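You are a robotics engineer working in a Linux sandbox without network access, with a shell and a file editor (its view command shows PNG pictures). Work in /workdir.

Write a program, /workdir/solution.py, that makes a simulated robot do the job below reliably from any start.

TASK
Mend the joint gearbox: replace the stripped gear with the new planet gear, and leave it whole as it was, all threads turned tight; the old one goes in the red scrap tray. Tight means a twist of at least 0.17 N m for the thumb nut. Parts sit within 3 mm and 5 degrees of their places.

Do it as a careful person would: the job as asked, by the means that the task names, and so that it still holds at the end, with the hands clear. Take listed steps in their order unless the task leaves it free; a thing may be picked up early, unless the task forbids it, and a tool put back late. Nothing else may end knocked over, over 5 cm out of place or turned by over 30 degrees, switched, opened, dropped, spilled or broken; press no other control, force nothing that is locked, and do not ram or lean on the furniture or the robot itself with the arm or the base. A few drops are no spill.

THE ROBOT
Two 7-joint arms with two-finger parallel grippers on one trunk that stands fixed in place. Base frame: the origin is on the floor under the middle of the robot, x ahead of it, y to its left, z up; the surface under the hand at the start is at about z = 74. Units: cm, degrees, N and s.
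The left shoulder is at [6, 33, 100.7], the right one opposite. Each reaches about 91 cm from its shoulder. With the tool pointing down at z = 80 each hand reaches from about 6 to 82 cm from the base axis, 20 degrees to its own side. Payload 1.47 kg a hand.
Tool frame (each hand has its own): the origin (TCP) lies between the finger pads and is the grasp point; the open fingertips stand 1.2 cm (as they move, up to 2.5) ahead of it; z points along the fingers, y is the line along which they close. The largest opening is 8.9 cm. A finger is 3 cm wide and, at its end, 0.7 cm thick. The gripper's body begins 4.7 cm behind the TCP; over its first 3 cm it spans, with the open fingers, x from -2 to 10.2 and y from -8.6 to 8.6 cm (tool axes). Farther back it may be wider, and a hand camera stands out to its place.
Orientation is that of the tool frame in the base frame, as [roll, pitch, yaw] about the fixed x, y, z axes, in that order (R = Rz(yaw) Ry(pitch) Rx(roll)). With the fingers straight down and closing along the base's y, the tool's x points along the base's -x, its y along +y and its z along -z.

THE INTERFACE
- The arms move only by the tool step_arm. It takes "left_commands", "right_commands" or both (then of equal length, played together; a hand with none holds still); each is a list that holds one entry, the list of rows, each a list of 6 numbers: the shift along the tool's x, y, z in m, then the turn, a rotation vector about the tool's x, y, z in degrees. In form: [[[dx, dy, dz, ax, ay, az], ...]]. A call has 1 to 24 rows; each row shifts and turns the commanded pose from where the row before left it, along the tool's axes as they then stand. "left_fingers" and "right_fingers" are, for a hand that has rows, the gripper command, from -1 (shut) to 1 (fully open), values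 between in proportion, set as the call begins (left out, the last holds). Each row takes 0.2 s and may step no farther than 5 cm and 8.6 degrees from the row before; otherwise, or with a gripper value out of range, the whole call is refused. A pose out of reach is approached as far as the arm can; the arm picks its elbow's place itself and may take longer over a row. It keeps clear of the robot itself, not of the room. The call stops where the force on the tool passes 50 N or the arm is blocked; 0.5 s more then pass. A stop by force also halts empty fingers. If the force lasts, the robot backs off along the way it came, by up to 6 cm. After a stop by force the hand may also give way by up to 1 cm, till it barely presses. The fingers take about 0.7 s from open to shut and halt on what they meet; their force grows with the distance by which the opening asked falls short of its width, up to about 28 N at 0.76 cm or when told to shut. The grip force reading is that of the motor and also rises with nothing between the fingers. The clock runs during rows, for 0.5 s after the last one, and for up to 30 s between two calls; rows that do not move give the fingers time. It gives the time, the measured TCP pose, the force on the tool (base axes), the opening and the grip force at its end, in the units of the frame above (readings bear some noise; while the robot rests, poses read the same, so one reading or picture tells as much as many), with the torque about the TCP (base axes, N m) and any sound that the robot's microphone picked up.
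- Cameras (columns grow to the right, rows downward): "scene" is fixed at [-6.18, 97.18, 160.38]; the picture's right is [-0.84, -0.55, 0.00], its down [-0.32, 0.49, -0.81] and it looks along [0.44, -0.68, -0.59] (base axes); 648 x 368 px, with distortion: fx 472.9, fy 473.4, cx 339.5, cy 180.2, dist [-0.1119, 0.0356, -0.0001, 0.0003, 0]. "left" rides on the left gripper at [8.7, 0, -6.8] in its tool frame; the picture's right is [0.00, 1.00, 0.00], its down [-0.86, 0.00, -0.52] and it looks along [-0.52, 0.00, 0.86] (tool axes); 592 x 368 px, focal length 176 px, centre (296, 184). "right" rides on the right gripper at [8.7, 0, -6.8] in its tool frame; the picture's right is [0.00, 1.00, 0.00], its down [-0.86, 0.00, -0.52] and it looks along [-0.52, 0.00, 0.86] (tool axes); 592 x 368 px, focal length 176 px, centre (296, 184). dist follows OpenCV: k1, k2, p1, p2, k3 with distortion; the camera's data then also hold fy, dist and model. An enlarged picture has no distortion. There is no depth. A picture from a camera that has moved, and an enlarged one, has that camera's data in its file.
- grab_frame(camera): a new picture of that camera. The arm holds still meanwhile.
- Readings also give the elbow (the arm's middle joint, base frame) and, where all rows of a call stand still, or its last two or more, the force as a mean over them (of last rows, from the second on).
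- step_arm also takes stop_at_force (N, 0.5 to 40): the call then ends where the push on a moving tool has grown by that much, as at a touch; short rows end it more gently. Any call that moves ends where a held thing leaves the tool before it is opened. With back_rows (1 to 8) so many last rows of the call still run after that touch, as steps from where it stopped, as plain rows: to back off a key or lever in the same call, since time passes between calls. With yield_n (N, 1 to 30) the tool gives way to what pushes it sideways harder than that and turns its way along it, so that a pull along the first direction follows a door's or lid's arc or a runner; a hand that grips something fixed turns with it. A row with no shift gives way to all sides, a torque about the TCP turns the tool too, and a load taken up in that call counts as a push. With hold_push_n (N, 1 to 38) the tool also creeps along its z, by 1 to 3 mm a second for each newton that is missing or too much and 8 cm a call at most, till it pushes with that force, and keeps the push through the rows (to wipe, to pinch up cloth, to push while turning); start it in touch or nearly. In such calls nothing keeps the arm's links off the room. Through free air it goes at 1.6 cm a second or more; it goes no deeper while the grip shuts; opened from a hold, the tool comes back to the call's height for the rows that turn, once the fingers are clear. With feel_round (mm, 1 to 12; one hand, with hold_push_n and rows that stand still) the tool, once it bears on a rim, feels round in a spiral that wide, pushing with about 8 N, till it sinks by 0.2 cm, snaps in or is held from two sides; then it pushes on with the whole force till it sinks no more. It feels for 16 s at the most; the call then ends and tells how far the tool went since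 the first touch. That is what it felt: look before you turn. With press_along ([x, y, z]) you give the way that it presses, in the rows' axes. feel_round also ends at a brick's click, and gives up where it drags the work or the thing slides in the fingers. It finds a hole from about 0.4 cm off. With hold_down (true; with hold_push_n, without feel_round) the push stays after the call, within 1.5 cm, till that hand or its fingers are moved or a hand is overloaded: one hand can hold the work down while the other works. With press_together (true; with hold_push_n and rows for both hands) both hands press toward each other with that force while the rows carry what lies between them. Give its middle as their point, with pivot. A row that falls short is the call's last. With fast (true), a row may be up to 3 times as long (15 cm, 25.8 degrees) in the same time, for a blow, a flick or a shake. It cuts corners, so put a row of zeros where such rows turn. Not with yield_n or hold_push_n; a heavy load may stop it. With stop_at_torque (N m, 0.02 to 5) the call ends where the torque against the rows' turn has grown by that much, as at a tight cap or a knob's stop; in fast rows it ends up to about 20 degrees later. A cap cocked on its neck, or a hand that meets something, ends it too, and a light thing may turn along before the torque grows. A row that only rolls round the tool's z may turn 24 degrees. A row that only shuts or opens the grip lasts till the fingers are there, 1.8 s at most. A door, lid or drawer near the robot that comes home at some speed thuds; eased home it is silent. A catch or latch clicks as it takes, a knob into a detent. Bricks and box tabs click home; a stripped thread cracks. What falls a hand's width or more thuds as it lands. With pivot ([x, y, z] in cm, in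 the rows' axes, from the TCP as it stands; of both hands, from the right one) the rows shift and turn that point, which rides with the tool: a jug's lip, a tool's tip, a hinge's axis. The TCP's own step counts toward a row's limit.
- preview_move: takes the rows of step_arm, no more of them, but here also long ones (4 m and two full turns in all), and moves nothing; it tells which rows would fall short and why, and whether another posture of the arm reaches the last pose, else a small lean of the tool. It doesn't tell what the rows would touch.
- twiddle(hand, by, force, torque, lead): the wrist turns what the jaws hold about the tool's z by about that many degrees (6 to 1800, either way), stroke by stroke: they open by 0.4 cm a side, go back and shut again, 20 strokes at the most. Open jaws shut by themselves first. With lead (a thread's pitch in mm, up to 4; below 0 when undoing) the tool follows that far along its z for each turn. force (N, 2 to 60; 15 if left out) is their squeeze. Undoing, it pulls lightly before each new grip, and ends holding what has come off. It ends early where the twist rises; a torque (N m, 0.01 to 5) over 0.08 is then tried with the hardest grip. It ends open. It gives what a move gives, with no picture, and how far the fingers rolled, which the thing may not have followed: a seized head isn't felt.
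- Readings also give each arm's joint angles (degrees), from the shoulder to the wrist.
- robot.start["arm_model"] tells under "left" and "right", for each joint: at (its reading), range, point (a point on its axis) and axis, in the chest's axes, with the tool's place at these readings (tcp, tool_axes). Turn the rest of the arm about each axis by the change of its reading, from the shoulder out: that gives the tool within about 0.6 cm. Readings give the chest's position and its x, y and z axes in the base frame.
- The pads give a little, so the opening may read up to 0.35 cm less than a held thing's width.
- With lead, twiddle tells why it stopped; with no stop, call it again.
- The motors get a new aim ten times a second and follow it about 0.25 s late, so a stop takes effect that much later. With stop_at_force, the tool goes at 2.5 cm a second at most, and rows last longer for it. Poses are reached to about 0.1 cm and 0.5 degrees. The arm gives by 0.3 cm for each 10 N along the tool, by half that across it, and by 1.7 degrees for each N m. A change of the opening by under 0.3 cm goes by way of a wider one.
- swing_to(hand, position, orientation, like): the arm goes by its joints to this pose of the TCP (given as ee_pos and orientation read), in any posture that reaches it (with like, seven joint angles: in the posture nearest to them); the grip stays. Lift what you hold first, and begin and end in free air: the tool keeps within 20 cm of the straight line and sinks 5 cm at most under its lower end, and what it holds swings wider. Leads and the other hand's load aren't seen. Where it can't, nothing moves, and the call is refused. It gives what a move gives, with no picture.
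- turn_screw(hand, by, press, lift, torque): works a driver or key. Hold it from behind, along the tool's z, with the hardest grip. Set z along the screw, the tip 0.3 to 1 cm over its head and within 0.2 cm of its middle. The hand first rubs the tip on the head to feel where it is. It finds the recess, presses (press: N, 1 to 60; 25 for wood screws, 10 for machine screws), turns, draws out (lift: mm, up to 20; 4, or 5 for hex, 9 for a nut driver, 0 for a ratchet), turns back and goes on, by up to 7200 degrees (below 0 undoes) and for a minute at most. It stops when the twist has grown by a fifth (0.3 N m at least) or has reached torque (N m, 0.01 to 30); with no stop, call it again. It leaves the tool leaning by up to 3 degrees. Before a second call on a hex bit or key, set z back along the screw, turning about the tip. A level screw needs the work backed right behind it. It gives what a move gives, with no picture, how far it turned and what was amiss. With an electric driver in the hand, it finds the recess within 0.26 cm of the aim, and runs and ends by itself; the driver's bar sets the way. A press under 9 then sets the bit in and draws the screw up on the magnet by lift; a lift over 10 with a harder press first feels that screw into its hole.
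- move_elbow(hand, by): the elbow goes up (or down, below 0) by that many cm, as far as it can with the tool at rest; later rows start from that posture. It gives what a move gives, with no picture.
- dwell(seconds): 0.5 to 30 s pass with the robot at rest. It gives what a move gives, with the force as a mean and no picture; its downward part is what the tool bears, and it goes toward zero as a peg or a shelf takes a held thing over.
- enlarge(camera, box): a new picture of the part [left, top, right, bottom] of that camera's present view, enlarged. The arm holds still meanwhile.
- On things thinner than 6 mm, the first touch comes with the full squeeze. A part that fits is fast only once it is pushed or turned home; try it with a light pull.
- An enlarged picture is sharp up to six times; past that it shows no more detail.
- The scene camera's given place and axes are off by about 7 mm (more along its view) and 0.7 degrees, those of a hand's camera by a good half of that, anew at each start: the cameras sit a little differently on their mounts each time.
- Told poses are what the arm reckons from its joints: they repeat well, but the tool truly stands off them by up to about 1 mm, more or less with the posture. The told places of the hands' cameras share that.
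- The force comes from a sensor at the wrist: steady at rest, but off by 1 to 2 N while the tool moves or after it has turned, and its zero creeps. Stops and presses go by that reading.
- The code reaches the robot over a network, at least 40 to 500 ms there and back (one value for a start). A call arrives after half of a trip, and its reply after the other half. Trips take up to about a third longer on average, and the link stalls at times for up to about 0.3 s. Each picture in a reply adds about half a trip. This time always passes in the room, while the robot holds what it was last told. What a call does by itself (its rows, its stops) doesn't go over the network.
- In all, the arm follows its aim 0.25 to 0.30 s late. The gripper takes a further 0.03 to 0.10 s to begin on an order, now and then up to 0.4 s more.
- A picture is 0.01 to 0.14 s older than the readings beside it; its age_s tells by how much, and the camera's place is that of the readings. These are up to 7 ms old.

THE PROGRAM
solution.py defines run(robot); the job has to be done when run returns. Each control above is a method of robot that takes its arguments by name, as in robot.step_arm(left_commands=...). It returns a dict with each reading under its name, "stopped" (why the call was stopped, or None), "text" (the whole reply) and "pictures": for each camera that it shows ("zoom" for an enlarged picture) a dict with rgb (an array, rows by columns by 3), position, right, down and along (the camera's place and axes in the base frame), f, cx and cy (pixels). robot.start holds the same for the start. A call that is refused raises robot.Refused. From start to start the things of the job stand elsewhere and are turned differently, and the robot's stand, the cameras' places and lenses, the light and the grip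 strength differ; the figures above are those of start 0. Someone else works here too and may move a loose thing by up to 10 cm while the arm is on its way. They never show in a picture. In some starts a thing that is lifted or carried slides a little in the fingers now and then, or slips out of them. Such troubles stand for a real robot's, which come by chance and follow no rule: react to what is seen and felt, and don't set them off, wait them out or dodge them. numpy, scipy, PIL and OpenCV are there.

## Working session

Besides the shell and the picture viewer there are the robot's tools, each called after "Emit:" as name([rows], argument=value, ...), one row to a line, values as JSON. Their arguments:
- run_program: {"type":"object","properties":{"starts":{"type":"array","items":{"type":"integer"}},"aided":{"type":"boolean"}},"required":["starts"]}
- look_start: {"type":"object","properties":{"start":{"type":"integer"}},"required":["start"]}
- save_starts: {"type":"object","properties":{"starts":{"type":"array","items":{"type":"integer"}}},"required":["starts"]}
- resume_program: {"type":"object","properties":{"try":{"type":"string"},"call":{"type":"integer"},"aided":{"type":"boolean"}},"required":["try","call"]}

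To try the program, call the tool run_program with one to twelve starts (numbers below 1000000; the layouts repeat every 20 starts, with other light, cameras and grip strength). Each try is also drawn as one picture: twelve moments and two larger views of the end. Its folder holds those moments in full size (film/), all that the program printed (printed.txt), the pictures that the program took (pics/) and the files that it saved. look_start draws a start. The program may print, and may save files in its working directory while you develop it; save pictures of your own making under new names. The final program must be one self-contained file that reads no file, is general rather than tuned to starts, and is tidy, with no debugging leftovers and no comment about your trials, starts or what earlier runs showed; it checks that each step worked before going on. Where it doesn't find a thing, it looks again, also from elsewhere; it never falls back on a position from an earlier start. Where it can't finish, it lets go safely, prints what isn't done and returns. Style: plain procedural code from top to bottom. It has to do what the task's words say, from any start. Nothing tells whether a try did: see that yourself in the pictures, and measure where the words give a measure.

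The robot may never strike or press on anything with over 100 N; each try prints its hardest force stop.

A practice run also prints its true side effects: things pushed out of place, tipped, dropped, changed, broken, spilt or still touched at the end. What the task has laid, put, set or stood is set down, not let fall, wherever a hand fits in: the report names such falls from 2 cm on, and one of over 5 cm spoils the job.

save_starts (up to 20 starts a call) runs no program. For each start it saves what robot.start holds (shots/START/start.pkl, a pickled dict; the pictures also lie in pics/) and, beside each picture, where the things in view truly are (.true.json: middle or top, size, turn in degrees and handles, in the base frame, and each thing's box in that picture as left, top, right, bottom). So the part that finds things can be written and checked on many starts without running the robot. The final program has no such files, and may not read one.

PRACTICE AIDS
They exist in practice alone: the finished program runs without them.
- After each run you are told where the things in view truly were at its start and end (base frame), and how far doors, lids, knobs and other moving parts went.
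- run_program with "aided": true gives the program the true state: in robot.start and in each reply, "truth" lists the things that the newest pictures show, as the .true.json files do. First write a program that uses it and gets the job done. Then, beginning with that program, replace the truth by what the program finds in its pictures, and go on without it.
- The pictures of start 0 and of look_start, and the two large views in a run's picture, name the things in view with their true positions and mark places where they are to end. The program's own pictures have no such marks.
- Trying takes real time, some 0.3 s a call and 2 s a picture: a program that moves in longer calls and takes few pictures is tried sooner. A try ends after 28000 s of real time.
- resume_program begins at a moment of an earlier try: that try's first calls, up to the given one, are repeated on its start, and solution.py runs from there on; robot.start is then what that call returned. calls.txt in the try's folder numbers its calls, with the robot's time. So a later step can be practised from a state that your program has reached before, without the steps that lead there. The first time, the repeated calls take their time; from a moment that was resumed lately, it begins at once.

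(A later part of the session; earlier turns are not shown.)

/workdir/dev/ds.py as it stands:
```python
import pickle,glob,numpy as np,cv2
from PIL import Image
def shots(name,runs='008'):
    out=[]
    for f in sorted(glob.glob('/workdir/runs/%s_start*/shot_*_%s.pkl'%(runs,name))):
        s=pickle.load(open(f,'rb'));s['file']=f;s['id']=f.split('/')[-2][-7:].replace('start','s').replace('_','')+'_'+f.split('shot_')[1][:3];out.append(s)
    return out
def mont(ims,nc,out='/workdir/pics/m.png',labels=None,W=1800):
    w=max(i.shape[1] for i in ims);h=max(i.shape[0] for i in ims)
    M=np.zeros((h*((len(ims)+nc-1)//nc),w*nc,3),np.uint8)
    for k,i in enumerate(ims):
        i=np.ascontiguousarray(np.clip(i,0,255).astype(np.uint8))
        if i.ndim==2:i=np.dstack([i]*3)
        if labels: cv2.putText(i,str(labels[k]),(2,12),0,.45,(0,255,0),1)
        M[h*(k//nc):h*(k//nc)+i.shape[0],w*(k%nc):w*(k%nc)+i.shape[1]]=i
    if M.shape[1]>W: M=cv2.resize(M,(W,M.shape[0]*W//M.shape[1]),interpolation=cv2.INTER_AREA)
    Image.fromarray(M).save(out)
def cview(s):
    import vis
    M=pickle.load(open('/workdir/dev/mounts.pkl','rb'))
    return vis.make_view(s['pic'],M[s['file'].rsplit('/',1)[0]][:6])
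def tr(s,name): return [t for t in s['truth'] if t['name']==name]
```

```bash
cd /workdir/dev; ls; wc -l main.py; ls ../runs | tail -20; cat off.py; cat rep.py; cat harness.py; cat droptest.py
```

```text
after.py
aided1.py
cal.py
colstat.py
droptest.py
ds.py
e.py
harness.py
lg.sh
lib0.py
main.py
main_009.py
main_010.py
main_011.py
main_013b.py
main_016.py
main_020.py
mounts.pkl
o.png
off.py
rec.py
rep.py
resume_tail.py
stats.py
t.py
t10.py
t2.py
t3.py
t4.py
t9.py
tq.py
vis.py
1404 main.py
024_start100
024_start108
024_start109
024_start111
024_start14689
024_start41
024_start43
024_start45
024_start47
024_start49
024_start50
024_start861047
025_start12
025_start43
025_start47
025_start48
025_start49
025_start50
025_start53
025_start57
from ds import *
import main
from main import *
np.set_printoptions(precision=2,suppress=True,linewidth=170)
def init():
    nuts = [new_part(f"{which} thumb nut", NUT, "gold", k) for k, which in enumerate(("first", "second", "third"))]
    plate = new_part("keeper plate", PLATE, "red", None)
    old, new = new_part("stripped gear", GEAR, "brown", None), new_part("new gear", GEAR, "cream", None)
    vars(now).update(hand='right', held=None, mount={},balance={hand: np.ones(3, np.float32) for hand in SHOULDER}, random=np.random.default_rng(0),
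        map=grid(np.array([50, -5, TABLE]), 45, 0.5), box=None, box_yaw=0.0, tray=None,nuts=nuts, plate=plate, old=old, new=new, parts=[old, new, plate, *nuts])
def bal(s):
    colours = sample(as_view(s['pic']), grid(at_height(LOOKOUTS[0], TABLE), 18, 0.5)).reshape(-1, 3)
    colours = colours[colours.min(1) > 50]
    now.balance['right'] = now.balance['right'] * np.median(colours.mean(1, keepdims=True) / colours, 0)
def load(run,n):
    d=pickle.load(open('/workdir/runs/%s/v%03d.pkl'%(run,n),'rb'));init();vars(now).update(d['now']);[vars(p).update({'gold':NUT,'red':PLATE}.get(p.colour,GEAR)) for p in now.parts];return as_view(d['pic']),d
def draw(view,model,pos,rot,im=None,col=(0,255,0),k=1):
    if im is None: im=cv2.resize(np.clip(view['image'],0,255).astype(np.uint8),None,fx=k,fy=k,interpolation=cv2.INTER_CUBIC)
    pts=visible_edges(view,model,pos,rot)[0] if model.shape[1]>3 else model
    for u in project(view,pos+pts@rot.T): cv2.circle(im,tuple(int(x) for x in np.round(((u+.5)*k-.5)*16)),12,col,-1,cv2.LINE_AA,4)
    return im
def rep(a,b,f='/workdir/dev/main.py'):
    s=open(f).read();assert s.count(a)==1,(s.count(a),a);open(f,'w').write(s.replace(a,b))
def fn(name,text,f='/workdir/dev/main.py'):
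    import re
    s=open(f).read();m=re.search(r'^def %s\(.*?(?=^\n\n(def |# ---)|\Z)'%name,s,re.S|re.M);assert m,name
    open(f,'w').write(s[:m.start()]+(text.strip('\n')+'\n'+s[m.end():] if text else s[m.end()+2:]))


# ======================= development harness (not part of the final program)
import builtins as _b, pickle as _pk, time as _tm, traceback as _tb, os as _os, functools as _ft
np.set_printoptions(precision=2, suppress=True, linewidth=200)
_log = open('log.txt', 'a'); _D = dict(n=0, pics=0, depth=0, truth=None, stack=[])
def _L(*a): _b.print(*a, file=_log, flush=True)
def print(*a): _L('PRINT', *a); _b.print(now.reply['time_s'], *a)
def _s(x):
    if isinstance(x, SimpleNamespace): return x.name
    if isinstance(x, dict): return 'view'
    if isinstance(x, np.ndarray) and x.shape == (3, 3): return 'R(y%.1f t%.1f)' % (bearing(x[:, 0]), tilt(x))
    if isinstance(x, np.ndarray): return str(x) if x.size < 9 else 'A'
    if isinstance(x, (tuple, list)): return '(' + ','.join(_s(y) for y in x) + ')' if len(x) < 7 else 'L'
    if isinstance(x, float): return '%.2f' % x
    return str(x)[:20]
def _trace(name):
    f = globals()[name]
    @_ft.wraps(f)
    def g(*a, **k):
        _D['stack'].append((name, a))
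        if name in _BIG: _L('>' * len(_D['stack']), name, *[_s(x) for x in a], 't', now.reply['time_s'], 'call', _D['n'])
        try: r = f(*a, **k)
        finally: _D['stack'].pop()
        P = [x for x in a if isinstance(x, SimpleNamespace)] or ([now.held] if name == 'measure_grip' else [])
        _L('<' * (len(_D['stack']) + 1), name, _s(r), *[(_s(p.pos) + _s(p.rot) + str(p.rot[:, 2])) for p in P if name in _BIG + ['measure_grip']],
           *([now.box, round(now.box_yaw, 2)] if name in ('locate_box', 'survey') else [now.mount] if name == 'calibrate' else [now.grip[0]] if name == 'measure_grip' else []))
        return r
    globals()[name] = g
_BIG = 'get_ready take_off scrap put_on find stands_near lies_near over_seat pick set_down fetch unscrew screw_on tighten push_home let_go calibrate switch_to'.split()
for _n in _BIG + 'survey locate_box box_in_place search fit shows_colour sightings measure_grip lower meshing_yaw height_left roomiest spot_tray'.split(): _trace(_n)
class _Proxy:
    def __init__(s, r): s.r = r; s.start = r.start; s.Refused = r.Refused
    def __getattr__(s, name):
        def call(**k):
            if name == 'step_arm': k = _inject(s.r, k)
            _D['n'] += 1
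            h = now.hand
            try: r = getattr(s.r, name)(**k)
            except s.Refused as e:
                _L('  REFUSED', name, e); raise
            if r.get('pictures'):
                _D['pics'] += 1
                _pk.dump(dict(pic=list(r['pictures'].values())[0], truth=r.get('truth'), stack=[x[0] for x in _D['stack']], now={a: b for a, b in vars(now).items() if a not in ('robot', 'camera', 'map') and (a != 'reply' or _D['n'] > 1)}), open('v%03d.pkl' % _D['pics'], 'wb'))
                _L('  PIC', _D['pics'], 'call', _D['n'], *[(t['name'][:5], t['centre'], t['yaw'], t['tilt']) for t in r.get('truth') or [] if t['name'] in ('thumb nut', 'joint motor', 'planet gear', 'stripped gear', 'keeper plate', 'scrap tray')])
            elif h + '_ee_pos' in r:
                _L('  M', _D['n'], r['time_s'], h[0], name[:4], r[h + '_ee_pos'], r[h + '_orientation'], 'F', r[h + '_wrist_force'], 'Mz', r[h + '_moment'][2], 'w', r[h + '_gripper_width'], 'j', *[round(r[h + '_joint angles'][i]) for i in (0, 1, 2, 6)], 'e', r[h + '_elbow'][2],
                   *[l[:170] for l in r['text'].split('\n') if not l.startswith(('left_', 'right_', 'chest', 'time_s')) and 'joints allow' not in l])
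            return r
        return call
def _inject(r, k): return k
def _after(r): pass
_START = int(_os.getcwd().split('start')[-1]) if 'start' in _os.getcwd() else -1
_run = run
def run(robot):
    t = _tm.process_time()
    try:
        _run(_Proxy(robot)); _after(now.robot)
    except Exception:
        _L(_tb.format_exc()); raise
    _L('END cpu', _tm.process_time() - t, 'calls', _D['n'], 'pics', _D['pics'], _os.getcwd())

def _drop(part, rng, where):
    fetch(part); rise()
    pos, rot = tool_pose()
    if where == 'box':
        p = now.box + rng.uniform(1.5, 7.5) * heading(rng.uniform(0, 360))
        travel(p, down(tool_yaw(), rng.uniform(0, 25)))
    else:
        r = down(tool_yaw() + rng.uniform(-40, 40), rng.choice([-25, 35, 45]))
        travel(pos, r)
        move(at_height(pos, TABLE + hang(r) + rng.uniform(4, 8)), r, 0.4, stop_at_force=6)
    now.held = None
    play([STILL] * 4, width=OPEN)
    _L('DROP', part.name, where)
def _odd(part, rng):
    """Lay the part over: take it leaning one way, set it down leaning the other."""
    find(part)
    yaw = bearing(SHOULDER[now.hand] - part.pos) + rng.uniform(-30, 30)
    if tilt(part.rot) < 25:
        r = down(yaw, -25); p = part.pos + (part.height - 0.4) * UP - 2.1 * r[:, 2]
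        reach_for(part, p, r, part.width + 1.2); close_on(part); note_held(part); rise()
        pos, rot, _ = roomiest(setting_poses(free_spots(part), 50), part)
        travel(pos, rot); lower(pos, rot, 3, 3); now.held = None; play([STILL] * 4, width=OPEN); rise()
    _L('DROP', part.name, 'odd')
def _flip(part, rng):
    find(part)
    r = roomiest([(part.pos + (part.height - 0.4) * UP - 2.1 * down(y, -25)[:, 2], down(y, -25), part.width + 1.2, 0) for y in range(0, 360, 20)], part)
    reach_for(part, *r); close_on(part); note_held(part); rise()
    pos, rot, _ = roomiest(setting_poses(free_spots(part), 70), part)
    travel(pos, rot); move(pos + 2.5 * UP, rot, 0.4, stop_at_force=6); now.held = None; play([STILL] * 4, width=OPEN); rise()
    _L('DROP', part.name, 'flip')
def _head(part, rng):
    find(part)
    o = [(p, r, w, c) for p, r, w, c in grasps(part) if tilt(-r) > 30 and r[2, 0] < -0.3]
    r = roomiest(o, part)
    reach_for(part, *r); close_on(part); note_held(part); rise()
    pos, rot, _ = roomiest(setting_poses(free_spots(part), 80), part)
    travel(pos, rot); move(pos + 2.5 * UP, rot, 0.4, stop_at_force=6); now.held = None; play([STILL] * 4, width=OPEN)
    play([[0, 0, -2, 0, 0, 0]] * 3); rise()
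    _L('DROP', part.name, 'head')
def _tight(nut, loosen=0):
    pos = nut.pos + nut.grip * UP
    reach_for(nut, pos, down(wrist_for(pos, 0) + 100), nut.width + 1)
    _L('TIGHT'); close_view(nut.pos, 3)
    if loosen:
        close_on(nut); roll(-loosen); play([STILL], width=3.4); close_view(nut.pos, 3)
    for tq in (0.08, 0.12, 0.16, 0.19, 0.22, 0.25):
        close_on(nut); _L('TORQUE', tq)
        play([[0, 0, 0, 0, 0, 1.5]] * 24, stop_at_torque=tq)
        play([STILL], width=3.4); close_view(nut.pos, 3)
    roll(-150); close_on(nut); roll(120); play([STILL], width=3.4); close_view(nut.pos, 3)
    _L('TIGHTEND'); release()
def _near(part, rng, where):
    fetch(part); rise()
    if where == 'side': a = now.box_yaw + 90 * rng.integers(4) + rng.uniform(-15, 15); p = now.box + (8.6 + part.radius) * heading(a)
    if where == 'corner': a = now.box_yaw + 90 * rng.integers(4) + rng.uniform(22, 68); p = now.box + rng.uniform(9.7, 11) * heading(a)
    if where == 'intray': p = now.tray + now.tray_rot @ np.r_[(now.tray_half - part.radius - 0.2) * rng.choice([-1, 1], 2), 0]
    if where == 'bytray':
        c = [now.tray + now.tray_rot @ np.r_[(now.tray_half + part.radius + 0.5) * s, 0] for s in ([1, 0], [-1, 0], [0, 1], [0, -1])]
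        p = min((x for x in c if apart(x, now.box) > 11), key=lambda x: x[0] + x[1])
    if where == 'bygear': find_ = now.new.pos; p = find_ + 3.9 * heading(bearing(find_ - now.box) + 90)
    r = down(tool_yaw()); travel(p, r)
    move(at_height(p, {'side': 76.5, 'corner': 76.5, 'bygear': 75.3}.get(where, 76.8) + hang(r)), r, 0.4, stop_at_force=5)
    now.held = None; play([STILL] * 3, width=part.width + 0.5); rise(); _L('DROP', part.name, where)
def _recover(part):
    survey(); fetch(part); _L('RECOVERED', part.name); print('recovered', part.name); release()
def plan0(): pass
_plan = plan
def plan():
    if _D.get('planned'): return [s for s in _plan() if s[1].__name__ == 'take_off'] + [('recover', _recover, now.nuts[0])]
    _D['planned'] = 1
    rng = np.random.default_rng(_START); kind = _KIND[_START]; P = _plan()
    def dr(part, where): return [('drop', (lambda p: _odd(p, rng)) if where == 'odd' else (lambda p: _flip(p, rng)) if where == 'flip' else (lambda p: _drop(p, rng, where)), part), ('recover', _recover, part)]
    n = now.nuts[0]
    if kind == 'near': return P[:1] + [('f', lambda p: [find(p), None][1], now.new)] + sum(([('drop', lambda p, w=w: _near(p, rng, w), n), ('recover', _recover, n)] for w in ('intray', 'intray')), [])
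    if kind == 'gearhead': return [('drop', lambda p: _head(p, rng), now.new), ('recover', _recover, now.new)] * 2
    if kind == 'platehead': return P[:4] + [('drop', lambda p: _head(p, rng), now.plate), ('recover', _recover, now.plate)] * 2
    if kind == 'nut': return P[:1] + dr(n, 'odd') + dr(n, 'flip') + dr(n, 'box') + dr(n, 'flip')
    if kind == 'gear': return dr(now.new, 'odd') + dr(now.new, 'flip')
    if kind == 'tight': return [('t', _tight, now.nuts[1])] + P[:1] + [('on', put_on, n), ('t', _tight, n), ('t', lambda p: _tight(p, 60), n)]
    if kind == 'plate': return P[:4] + dr(now.plate, 'flip') + dr(now.plate, 'box') * 3
    if kind == 'box': return P[:5] + dr(n, 'box') * 2 + dr(now.plate, 'box') * 3 + dr(now.new, 'box') * 2
_KIND = {41: 'nut', 43: 'nut', 44: 'nut', 45: 'nut', 55: 'nut', 47: 'gear', 48: 'gear', 49: 'box', 50: 'box', 53: 'box', 57: 'box', 58: 'box'}
_KIND.update({61: 'tight', 62: 'tight', 63: 'tight', 50: 'plate', 53: 'plate'})
_KIND.update({s: 'near' for s in (100,)})
_KIND.update({47: 'gearhead', 48: 'gearhead', 49: 'gearhead', 50: 'platehead', 53: 'platehead', 57: 'platehead'})
if _START in _KIND: TRIES = 5
if _START not in _KIND: plan = _plan
```

```bash
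cd /workdir/dev; sed -n 1,480p main.py
```

```text
"""Replace the stripped planet gear of the joint gearbox.

The three thumb nuts and the keeper plate are taken off and set on the table,
the stripped gear goes into the scrap tray, the new gear onto its pin, and the
plate and the nuts go back on. Everything is found with the hand cameras.
Lengths are in cm and angles in degrees, in the base frame unless noted.
"""
from contextlib import suppress
from itertools import product
from types import SimpleNamespace

import cv2
import numpy as np
from numpy.linalg import norm
from scipy import ndimage, optimize
from scipy.spatial.distance import cdist
from scipy.spatial.transform import Rotation

TABLE = 74.0
TRAY_FLOOR, TRAY_RIM = TABLE + 0.4, TABLE + 3.0
BOX_FLOOR = TABLE + 4.3             # the gears rest on it
CLEAR = BOX_FLOOR + 6.3             # whatever is higher passes over the gearbox
CARRIER = 4.05                      # from the gearbox's axis to each stud
RING_TEETH, GEAR_TEETH = 42, 15
PITCH, THREAD = 0.125, 0.81         # a nut's travel in one turn, and in all
STROKE = 300                        # the wrist's roll between two grips
TORQUES = (0.26, 0.25, 0.23, 0.21)  # N m; 0.17 is asked for, and weak fingers slip at the first
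SEATED = 0.3                        # a part this close over its seat is home
OPEN = 8.88
REACH = 67.0                        # level distance from a shoulder, tool down
SHOULDER = {"left": np.array([6, 33, 0.0]), "right": np.array([6, -33, 0.0])}
MIRROR = {"left": -1, "right": 1}   # the left arm's joints count the other way
REST = {"left": (32, 48, 110), "right": (32, -48, 110)}
LOOKOUTS = [(38, -6, 113), (32, 8, 108), (34, -24, 108), (48, -4, 108)]
TRIES = 10
FACETS = 48
UP, LEVEL, STILL = np.array([0, 0, 1.0]), np.eye(3), np.zeros(6)
BLUENESS, REDNESS = np.float32([-1, 0, 1]), np.float32([1, -1, 0])

now = SimpleNamespace()             # what is known of the robot and the work


class Trouble(Exception):
    """A step went wrong and has to be begun again."""


class FellShort(Trouble):
    """The arm did not get to a pose."""


class Buried(Trouble):
    """A part has fallen into the gearbox, and the keeper plate is in the way."""


# ---------------------------------------------------------------- geometry

def turn(vector):
    return Rotation.from_rotvec(vector, degrees=True).as_matrix()


def heading(angle):
    a = np.radians(angle)
    return np.stack([np.cos(a), np.sin(a), np.zeros_like(a)], -1)


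def bearing(vector):
    return np.degrees(np.arctan2(vector[1], vector[0]))


def wrap(angle, period=360):
    return (angle + period / 2) % period - period / 2


def apart(a, b):
    """Level distance."""
    return norm((a - b)[..., :2], axis=-1)


def at_height(point, z):
    return np.array([point[0], point[1], z], float)


def tilt(rot):
    """How far a part's axis leans from upright."""
    return np.degrees(np.arccos(np.clip(rot[2, 2], -1, 1)))


def down(yaw, lean=0):
    """The tool pointing down with its camera facing along yaw; lean lifts the camera."""
    return turn(yaw * UP) @ np.diag([-1.0, 1, -1]) @ turn([0, lean, 0])


def yaw_and_lean(rot):
    """Split a tool orientation into its yaw and the rotation vector that leans it."""
    axis = np.cross(-UP, rot[:, 2])
    lean = axis / max(norm(axis), 1e-9) * np.degrees(np.arctan2(norm(axis), -rot[2, 2]))
    return bearing(-(turn(-lean) @ rot)[:, 0]), lean


def grid(centre, half, cell):
    steps = np.arange(-half, half + cell / 2, cell)
    x, y = np.meshgrid(steps, steps, indexing="ij")
    return centre + np.stack([x, y, 0 * x], -1)


# ------------------------------------------------------------------ shapes
# An outline has a row for each edge point: x, y, z, the outward normal, and
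# the height at which the edge shows instead when its wall faces the camera.
# A solid is a list of convex pieces, each the hull of one or more drums.
# A part's origin is the middle of its underside.

def circle(radius, z, count, at=(0, 0), hole=False):
    out = heading(np.arange(count) * 360 / count)
    return np.column_stack([radius * out + [*at, z], -out if hole else out, np.full(count, z)])


def segment(a, b, z, foot, count):
    a, b = np.array(a), np.array(b)
    dx, dy = (b - a) / norm(b - a)
    return np.array([[*(a + (b - a) * (i + 0.5) / count), z, -dy, dx, 0, foot] for i in range(count)])


def star(pieces, arms):
    """Mirror half an arm's outline and repeat it round the axis."""
    half = np.vstack(pieces)
    arm = np.vstack([half, half * [1, -1, 1, 1, -1, 1, 1]])
    turns = turn(np.outer(np.arange(arms) * 360 / arms, UP))
    return np.vstack([np.column_stack([arm[:, :3] @ r, arm[:, 3:6] @ r, arm[:, 6]]) for r in turns])


def shifted(outline, by):
    return outline + [*by, 0, 0, 0, by[2]]


def drum(radius, low, high, at=(0, 0)):
    return np.vstack([circle(radius, z, FACETS, at[:2])[:, :3] for z in (low, high)])


STUDS = CARRIER * heading(np.array([0.0, 120, 240]))
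RING = circle(7.49, 1.14, 120)
STUD_TOP = circle(0.3, 4.1, 24)
HUB = np.vstack([circle(0.635, 2.6, 48, hole=True), circle(1.085, 2.57, 48)])
TEETH = star([segment((2.0, 0.24), (2.25, 0.2), 1.0, 0.2, 1),
              segment((2.25, 0.2), (2.5, 0.07), 1.0, 0.2, 2)], GEAR_TEETH)

# seat: height over the gearbox's floor; grip, width: the TCP's height and the
# opening when the part is held upright; period: the turn that leaves it alike;
# shown: the least share of the outline that is seen when it is held or mounted.
NUT = dict(
    outline=np.vstack([circle(0.455, 1.8, 40, hole=True), circle(1.157, 1.8, 47)]),
    solid=[drum(1.16, 0.7, 1.8), drum(0.78, 0, 0.7)],
    tint=None, radius=1.2, height=1.8, area=4.5, seat=3.2, grip=2.9, width=2.4, period=None, shown=0.72)
GEAR = dict(
    outline=HUB,
    solid=[drum(2.3, 0.1, 1.1), drum(1.1, 1.1, 2.6)],
    tint=None, radius=2.5, height=2.6, area=15, seat=0.0, grip=3.95, width=2.2, period=24, shown=0.55)
PLATE = dict(
    outline=star([segment((1.1, 1.19), (CARRIER, 1.07), 0.58, 0.58, 8),
                  circle(1.07, 0.58, 32, (CARRIER, 0))[1:9],
                  circle(0.48, 0.58, 20, (CARRIER, 0), hole=True)[1:10]], 3),
    solid=[np.vstack([drum(1.15, 0, 0.6, s * stud) for s in (0, 0.5, 1)]) for stud in STUDS]
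    + [drum(0.8, 0.6, 1.9)],
    tint=REDNESS, radius=5.2, height=1.9, area=30, seat=2.6, grip=3.35, width=1.6, period=120, shown=0.42)
SUN_SOLID = [drum(2.05, 0.1, 1.2), drum(1.0, 1.2, 2.6)]


def new_part(name, kind, colour, stud):
    return SimpleNamespace(**kind, name=name, colour=colour, stud=stud,
                           pos=None, rot=LEVEL, mounted=False, lookalikes=np.zeros((0, 3)))


def stud_yaw(stud):
    return now.box_yaw + 120 * stud


def seat_of(part):
    offset = 0 if part.stud is None else CARRIER * heading(stud_yaw(part.stud))
    return now.box + offset + part.seat * UP


def middle_of(part):
    return part.pos + part.rot[:, 2] * part.height / 2


def beyond_wall(points):
    """How far outside the tray's wall the points lie; below 0 inside it."""
    return (abs((points - now.tray) @ now.tray_rot)[..., :2] - now.tray_half).max(-1)


def in_tray(point):
    return bool(beyond_wall(point) < 0)


def ground_at(point):
    """The height of what a loose part would lie on."""
    return BOX_FLOOR if apart(point, now.box) < 7.5 else TRAY_FLOOR if in_tray(point) else TABLE


def known_things(but):
    """Colour and convex pieces of all things whose places are known, lowest first."""
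    bottom = grid(np.zeros(3), 1, 0.1) * [*now.tray_half, 0]
    walls = [np.vstack([side - 0.4 * UP, side + 2.6 * UP]) for side in (*bottom[::20], *bottom.swapaxes(0, 1)[::20])]
    things = [("red", [bottom[::20, ::20].reshape(-1, 3), *walls], now.tray, now.tray_rot),
              ("gold", SUN_SOLID, now.box, LEVEL)]
    things += [("cream", GEAR["solid"], now.box + CARRIER * heading(stud_yaw(k)), LEVEL)
               for k in range(3) if k != now.old.stud]
    things += [(p.colour, p.solid, p.pos, p.rot) for p in now.parts if p is not but and p.pos is not None]
    things.sort(key=lambda thing: thing[2][2])
    return [(colour, [pos + piece @ rot.T for piece in solid]) for colour, solid, pos, rot in things]


# ---------------------------------------------------------------- pictures

def with_mount(view, mount):
    """The view with its camera shifted and turned along the camera's own axes."""
    return {**view, "eye": view["eye"] + view["axes"] @ mount[:3], "axes": view["axes"] @ turn(mount[3:])}


def as_view(picture):
    view = dict(image=picture["rgb"] * now.balance[now.hand], eye=np.array(picture["position"]),
                axes=np.column_stack([picture[axis] for axis in ("right", "down", "along")]),
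                f=picture["f"], centre=np.array([picture["cx"], picture["cy"]]))
    return with_mount(view, now.mount.get(now.hand, STILL))


def project(view, points):
    local = (points - view["eye"]) @ view["axes"]
    return view["centre"] + view["f"] * local[..., :2] / np.maximum(local[..., 2:], 0.1)


def sample(view, points, image=None):
    """What the picture (or a mask of it) shows at a 2-D array of points; NaN outside."""
    uv = project(view, points).astype(np.float32)
    image = view["image"] if image is None else image.astype(np.float32)
    return cv2.remap(image, uv[..., 0], uv[..., 1], cv2.INTER_LINEAR, borderValue=(np.nan,) * 3)


def wide_view():
    """The working hand's whole picture; notes where its camera sits on the tool."""
    view = as_view(now.robot.grab_frame(camera=now.hand)["pictures"][now.hand])
    pos, rot = tool_pose()
    now.camera = {**view, "eye": (view["eye"] - pos) @ rot, "axes": rot.T @ view["axes"]}
    return view


def close_view(point, radius):
    """An enlarged picture of what lies within radius of a point."""
    pos, rot = tool_pose()
    camera, local = now.camera, (point - pos) @ rot
    size = np.array(camera["image"].shape[1::-1])
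    depth = max((local - camera["eye"]) @ camera["axes"][:, 2], 1)
    half = size * min(radius * camera["f"] / depth / size[1], 0.45)
    middle = np.clip(project(camera, local), half, size - half)
    box = [int(v) for v in (*(middle - half), *(middle + half))]
    return as_view(now.robot.enlarge(camera=now.hand, box=box)["pictures"]["zoom"])


def colour_mask(view, colour):
    smooth = cv2.GaussianBlur(view["image"], (0, 0), 1.0) / 255
    h, s, v = cv2.split(cv2.cvtColor(smooth, cv2.COLOR_RGB2HSV))
    warm = (h > 20) & (h < 80)
    return {"blue": (h > 200) & (h < 235) & (s > 0.3) & (v > 0.15),
            "red": ((h > 345) | (h < 14)) & (s > 0.45) & (v > 0.1),
            "gold": warm & ((s > 0.56) & (v > 0.06) | (s > 0.22) & (v > 0.85)),
            "brown": warm & (h < 50) & (s > 0.28) & (s < 0.56) & (v > 0.08) & (v < 0.85),
            "cream": warm & (s > 0.08) & (s < 0.24) & (v > 0.15),
            "glare": (v > 0.88) & (s < 0.22),
            "grey": s < 0.13}[colour]


def share(view, colour, points):
    """The share of the points that show the colour."""
    return np.nan_to_num(sample(view, points[None], colour_mask(view, colour))).mean()


def silhouette(view, pieces, shape):
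    mask = np.zeros(shape, np.uint8)
    for piece in pieces:
        corners = np.clip(project(view, piece) * 16, -1e5, 1e5).astype(np.int32)
        cv2.fillConvexPoly(mask, cv2.convexHull(corners), 1, shift=4)
    return mask


# ------------------------------------------------------- matching outlines

def visible_edges(view, outline, pos, rot):
    points, normals = outline[:, :3].copy(), outline[:, 3:6]
    wall_seen = (((view["eye"] - pos) @ rot - points) * normals).sum(1) > 0
    points[wall_seen, 2] = outline[wall_seen, 6]
    return points, normals


def contrast(inner, outer, tint):
    """The step in one tint, or in any colour if tint is None."""
    return np.nan_to_num(norm(inner - outer, axis=-1) if tint is None else (inner - outer) @ tint)


def search(view, outline, places, gap, yaws=(0,), tint=None):
    """Of the places and yaws, the pose at which the outline lies best on edges."""
    places, results = np.reshape(places, (-1, 1, 3)), []
    for yaw in yaws:
        rot = turn(yaw * UP)
        points, normals = visible_edges(view, outline, places.mean((0, 1)), rot)
        points, out = places + points @ rot.T, gap * normals @ rot.T
        across, along = (contrast(sample(view, points - d), sample(view, points + d), tint)
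                         for d in (out, np.cross(out, UP)))
        score = ((across - abs(along)) / (abs(across) + abs(along) + 30)).mean(1)
        results.append((score.max(), places[score.argmax(), 0], rot))
    return max(results, key=lambda result: result[0])


def edge_hits(view, outline, pos, rot, reach, tint):
    """For outline points with an edge within reach: point, normal and the edge's camera ray."""
    points, normals = visible_edges(view, outline, pos, rot)
    step = norm(pos - view["eye"]) / view["f"] / 2
    count = int(reach / step) + 6
    offsets = np.arange(-count, count + 1) * step
    lines = pos + (points[:, None] + offsets[:, None] * normals[:, None]) @ rot.T
    profile = ndimage.gaussian_filter1d(sample(view, lines), 2, axis=1)
    slope = contrast(profile[:, :-2], profile[:, 2:], tint)
    before, here, after, offsets = slope[:, :-2], slope[:, 1:-1], slope[:, 2:], offsets[2:-2]
    peak = (here >= before) & (here > after) & (before > 0) & (after > 0) & (here > 1.5)
    best = np.arange(len(points)), np.argmax(peak * here / (1 + (2 * offsets / reach) ** 2), 1)
    exact = offsets + step / 2 * (after - before) / np.maximum(2 * here - before - after, 1e-6)
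    rays = (pos + (points + exact[best][:, None] * normals) @ rot.T - view["eye"]) @ view["axes"]
    return points[peak[best]], normals[peak[best]], rays[peak[best]]


def misfit(view, hits, pos, rot):
    """How far outside the outline each edge lies."""
    points, normals, rays = hits
    eye, rays = (view["eye"] - pos) @ rot, rays @ view["axes"].T @ rot
    seen = eye + rays * ((points[:, 2] - eye[2]) / rays[:, 2])[:, None]
    return ((seen - points) * normals).sum(1)


def fit(view, outline, pos, rot, spread, reach, tint=None):
    """Refine a pose whose x, y, z and yaw may be off by spread.

    Returns the pose and the share of the outline that then lies on edges.
    """
    def pose(x):
        return pos + x[:3] * spread[:3], turn(x[3] * spread[3] * UP) @ rot

    def errors(x, hits):
        return np.r_[misfit(view, hits, *pose(x)) / noise, x]

    noise, x = max(0.025, 0.7 * norm(pos - view["eye"]) / view["f"]), np.zeros(4)
    for narrow, loss in ((1, "soft_l1"), (0.5, "cauchy"), (0.3, "cauchy"), (0, "cauchy")):
        hits = edge_hits(view, outline, *pose(x), max(narrow * reach, 2 * noise), tint)
        x = optimize.least_squares(errors, x, loss=loss, args=(hits,)).x
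    return *pose(x), np.sum(abs(misfit(view, hits, *pose(x))) < 1.5 * noise) / len(outline)


def shows_colour(view, part, pos):
    """Whether the top of the part, standing at pos, has the part's colour."""
    face = pos + circle(0.36 * part.width, part.height, 24)[:, :3]
    return share(view, part.colour, face) + share(view, "glare", face) > 0.5


def match_part(view, part, places, yaws, least):
    """The pose of the part if it stands upright at one of the places, else None."""
    gap, slack = (0.2, 10) if part is now.plate else (0.06, 0)
    _, pos, rot = search(view, part.outline, places, gap, yaws, part.tint)
    pos, rot, quality = fit(view, part.outline, pos, rot, (1, 1, 0, slack), 2 * gap, part.tint)
    return (pos, rot) if quality > least and (part is now.held or shows_colour(view, part, pos)) else None


def height_on_plumb(view, part, seen, plumb):
    """The height of a part that was matched at one point and is known to stand straight over or under another."""
    sight = seen + part.outline[0, 2] * UP - view["eye"]
    return seen[2] + sight[2] * (plumb - seen)[:2] @ sight[:2] / norm(sight[:2]) ** 2


def match_ring(view, near, half):
    """The gearbox's place as told by its blue ring, or None."""
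    slack = 0.0 if now.hand in now.mount else 0.7       # an uncalibrated camera misjudges the height too
    places = np.stack([grid(near + z * UP, half, 0.2) for z in np.unique(slack * np.arange(-2, 3))])
    _, pos, _ = search(view, RING, places, 0.2, tint=BLUENESS)
    pos, _, quality = fit(view, RING, pos, LEVEL, (5, 5, slack, 0), 0.3, BLUENESS)
    return pos if quality > 0.3 and share(view, "blue", pos + RING[:, :3] * 0.95) > 0.3 else None


# ------------------------------------------------------------------ moving

def reading(name):
    return np.array(now.reply[f"{now.hand}_{name}"], float)


def tool_pose():
    return reading("ee_pos"), Rotation.from_euler("xyz", reading("orientation"), degrees=True).as_matrix()


def tool_yaw():
    return yaw_and_lean(tool_pose()[1])[0]


def wrist_for(pos, yaw):
    """The last joint's angle at a pose, with the elbow up; its range is about 180 each way."""
    return wrap(180 + bearing(pos - SHOULDER[now.hand]) - yaw)


def wrist_angle():
    """The angle that the last joint would now have with the elbow up."""
    joint = MIRROR[now.hand] * reading("joint angles")[6]
    return joint + wrap(wrist_for(tool_pose()[0], tool_yaw()) - joint)


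def follow_held():
    """Move the held part's pose along with the tool; notice if the part is gone."""
    part, (pos, rot) = now.held, tool_pose()
    part.pos, part.rot = pos + rot @ now.grip[0], rot @ now.grip[1]
    if reading("gripper_width") < 0.3:
        now.held = None
        raise Trouble(f"the {part.name} slipped out of the fingers")


def play(rows, width=None, **options):
    """Run rows (cm and degrees, tool axes). True if a stop that was asked for ended them."""
    if width is not None:
        options[f"{now.hand}_fingers"] = float(min(width / OPEN, 1) * 2 - 1)
    for first in range(0, len(rows), 24):
        batch = np.array(rows[first:first + 24]) / [100, 100, 100, 1, 1, 1]
        options[f"{now.hand}_commands"] = [batch.tolist()]
        now.reply = now.robot.step_arm(**options)
        stop = now.reply["stopped"]
        if now.held:
            follow_held()
        if stop and "left the tool" in stop:
            return False
        if stop and "as was asked" not in stop and "torque grew" not in stop and "feel_round" not in options:
            raise Trouble(stop)
        if stop:
            return True
    return False


def move(pos, rot, step=4.0, may_unwind=False, **options):
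    """Go straight to a pose. True if a touch ended the move before it."""
    shoulder = SHOULDER[now.hand]
    for _ in range(3):
        start, frame = tool_pose()
        (yaw, lean), (end_yaw, end_lean) = yaw_and_lean(frame), yaw_and_lean(rot)
        swing = wrap(end_yaw - yaw)
        wrist = wrist_angle() + bearing(pos - shoulder) - bearing(start - shoulder) - swing
        if may_unwind and abs(wrist) > 183:
            swing += 360 * np.sign(wrist)
        count = int(max(norm(pos - start) / step, (abs(swing) + norm(end_lean - lean)) / 8)) + 1
        rows = []
        for done in np.arange(1, count + 1) / count:
            after = turn(lean + done * (end_lean - lean)) @ down(yaw + done * swing)
            twist = Rotation.from_matrix(frame.T @ after).as_rotvec(degrees=True)
            rows.append(np.r_[(pos - start) @ frame / count, twist])
            frame = after
        if play(rows + [STILL], **options):
            return True
        if norm(tool_pose()[0] - pos) < 0.35 and norm(tool_pose()[1] - rot) < 0.06:
            return False
    raise FellShort("the arm does not get to its pose")


def roll(angle, along_thread=False, width=None, **options):
    """Turn about the tool's axis, clockwise above 0; new fingers are set first."""
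    count = int(abs(angle) / 23.9) + 1
    row = [0, 0, along_thread * PITCH * angle / 360 / count, 0, 0, angle / count]
    return play([STILL] * (0 if width is None else 3) + [row] * count, width, **options)


def hang(rot):
    """How far the fingers, or what they hold, reach below the TCP."""
    points = np.array([[-1.2, 0, 2.5], [1.2, 0, 2.5]])
    if now.held:
        points = np.vstack([points, now.grip[0] + np.vstack(now.held.solid) @ now.grip[1].T])
    return -(points @ rot[2]).min()


def rise():
    """Straight up, till the hand and its load would pass over the gearbox."""
    pos, rot = tool_pose()
    if pos[2] < CLEAR + hang(rot) - 0.3:
```

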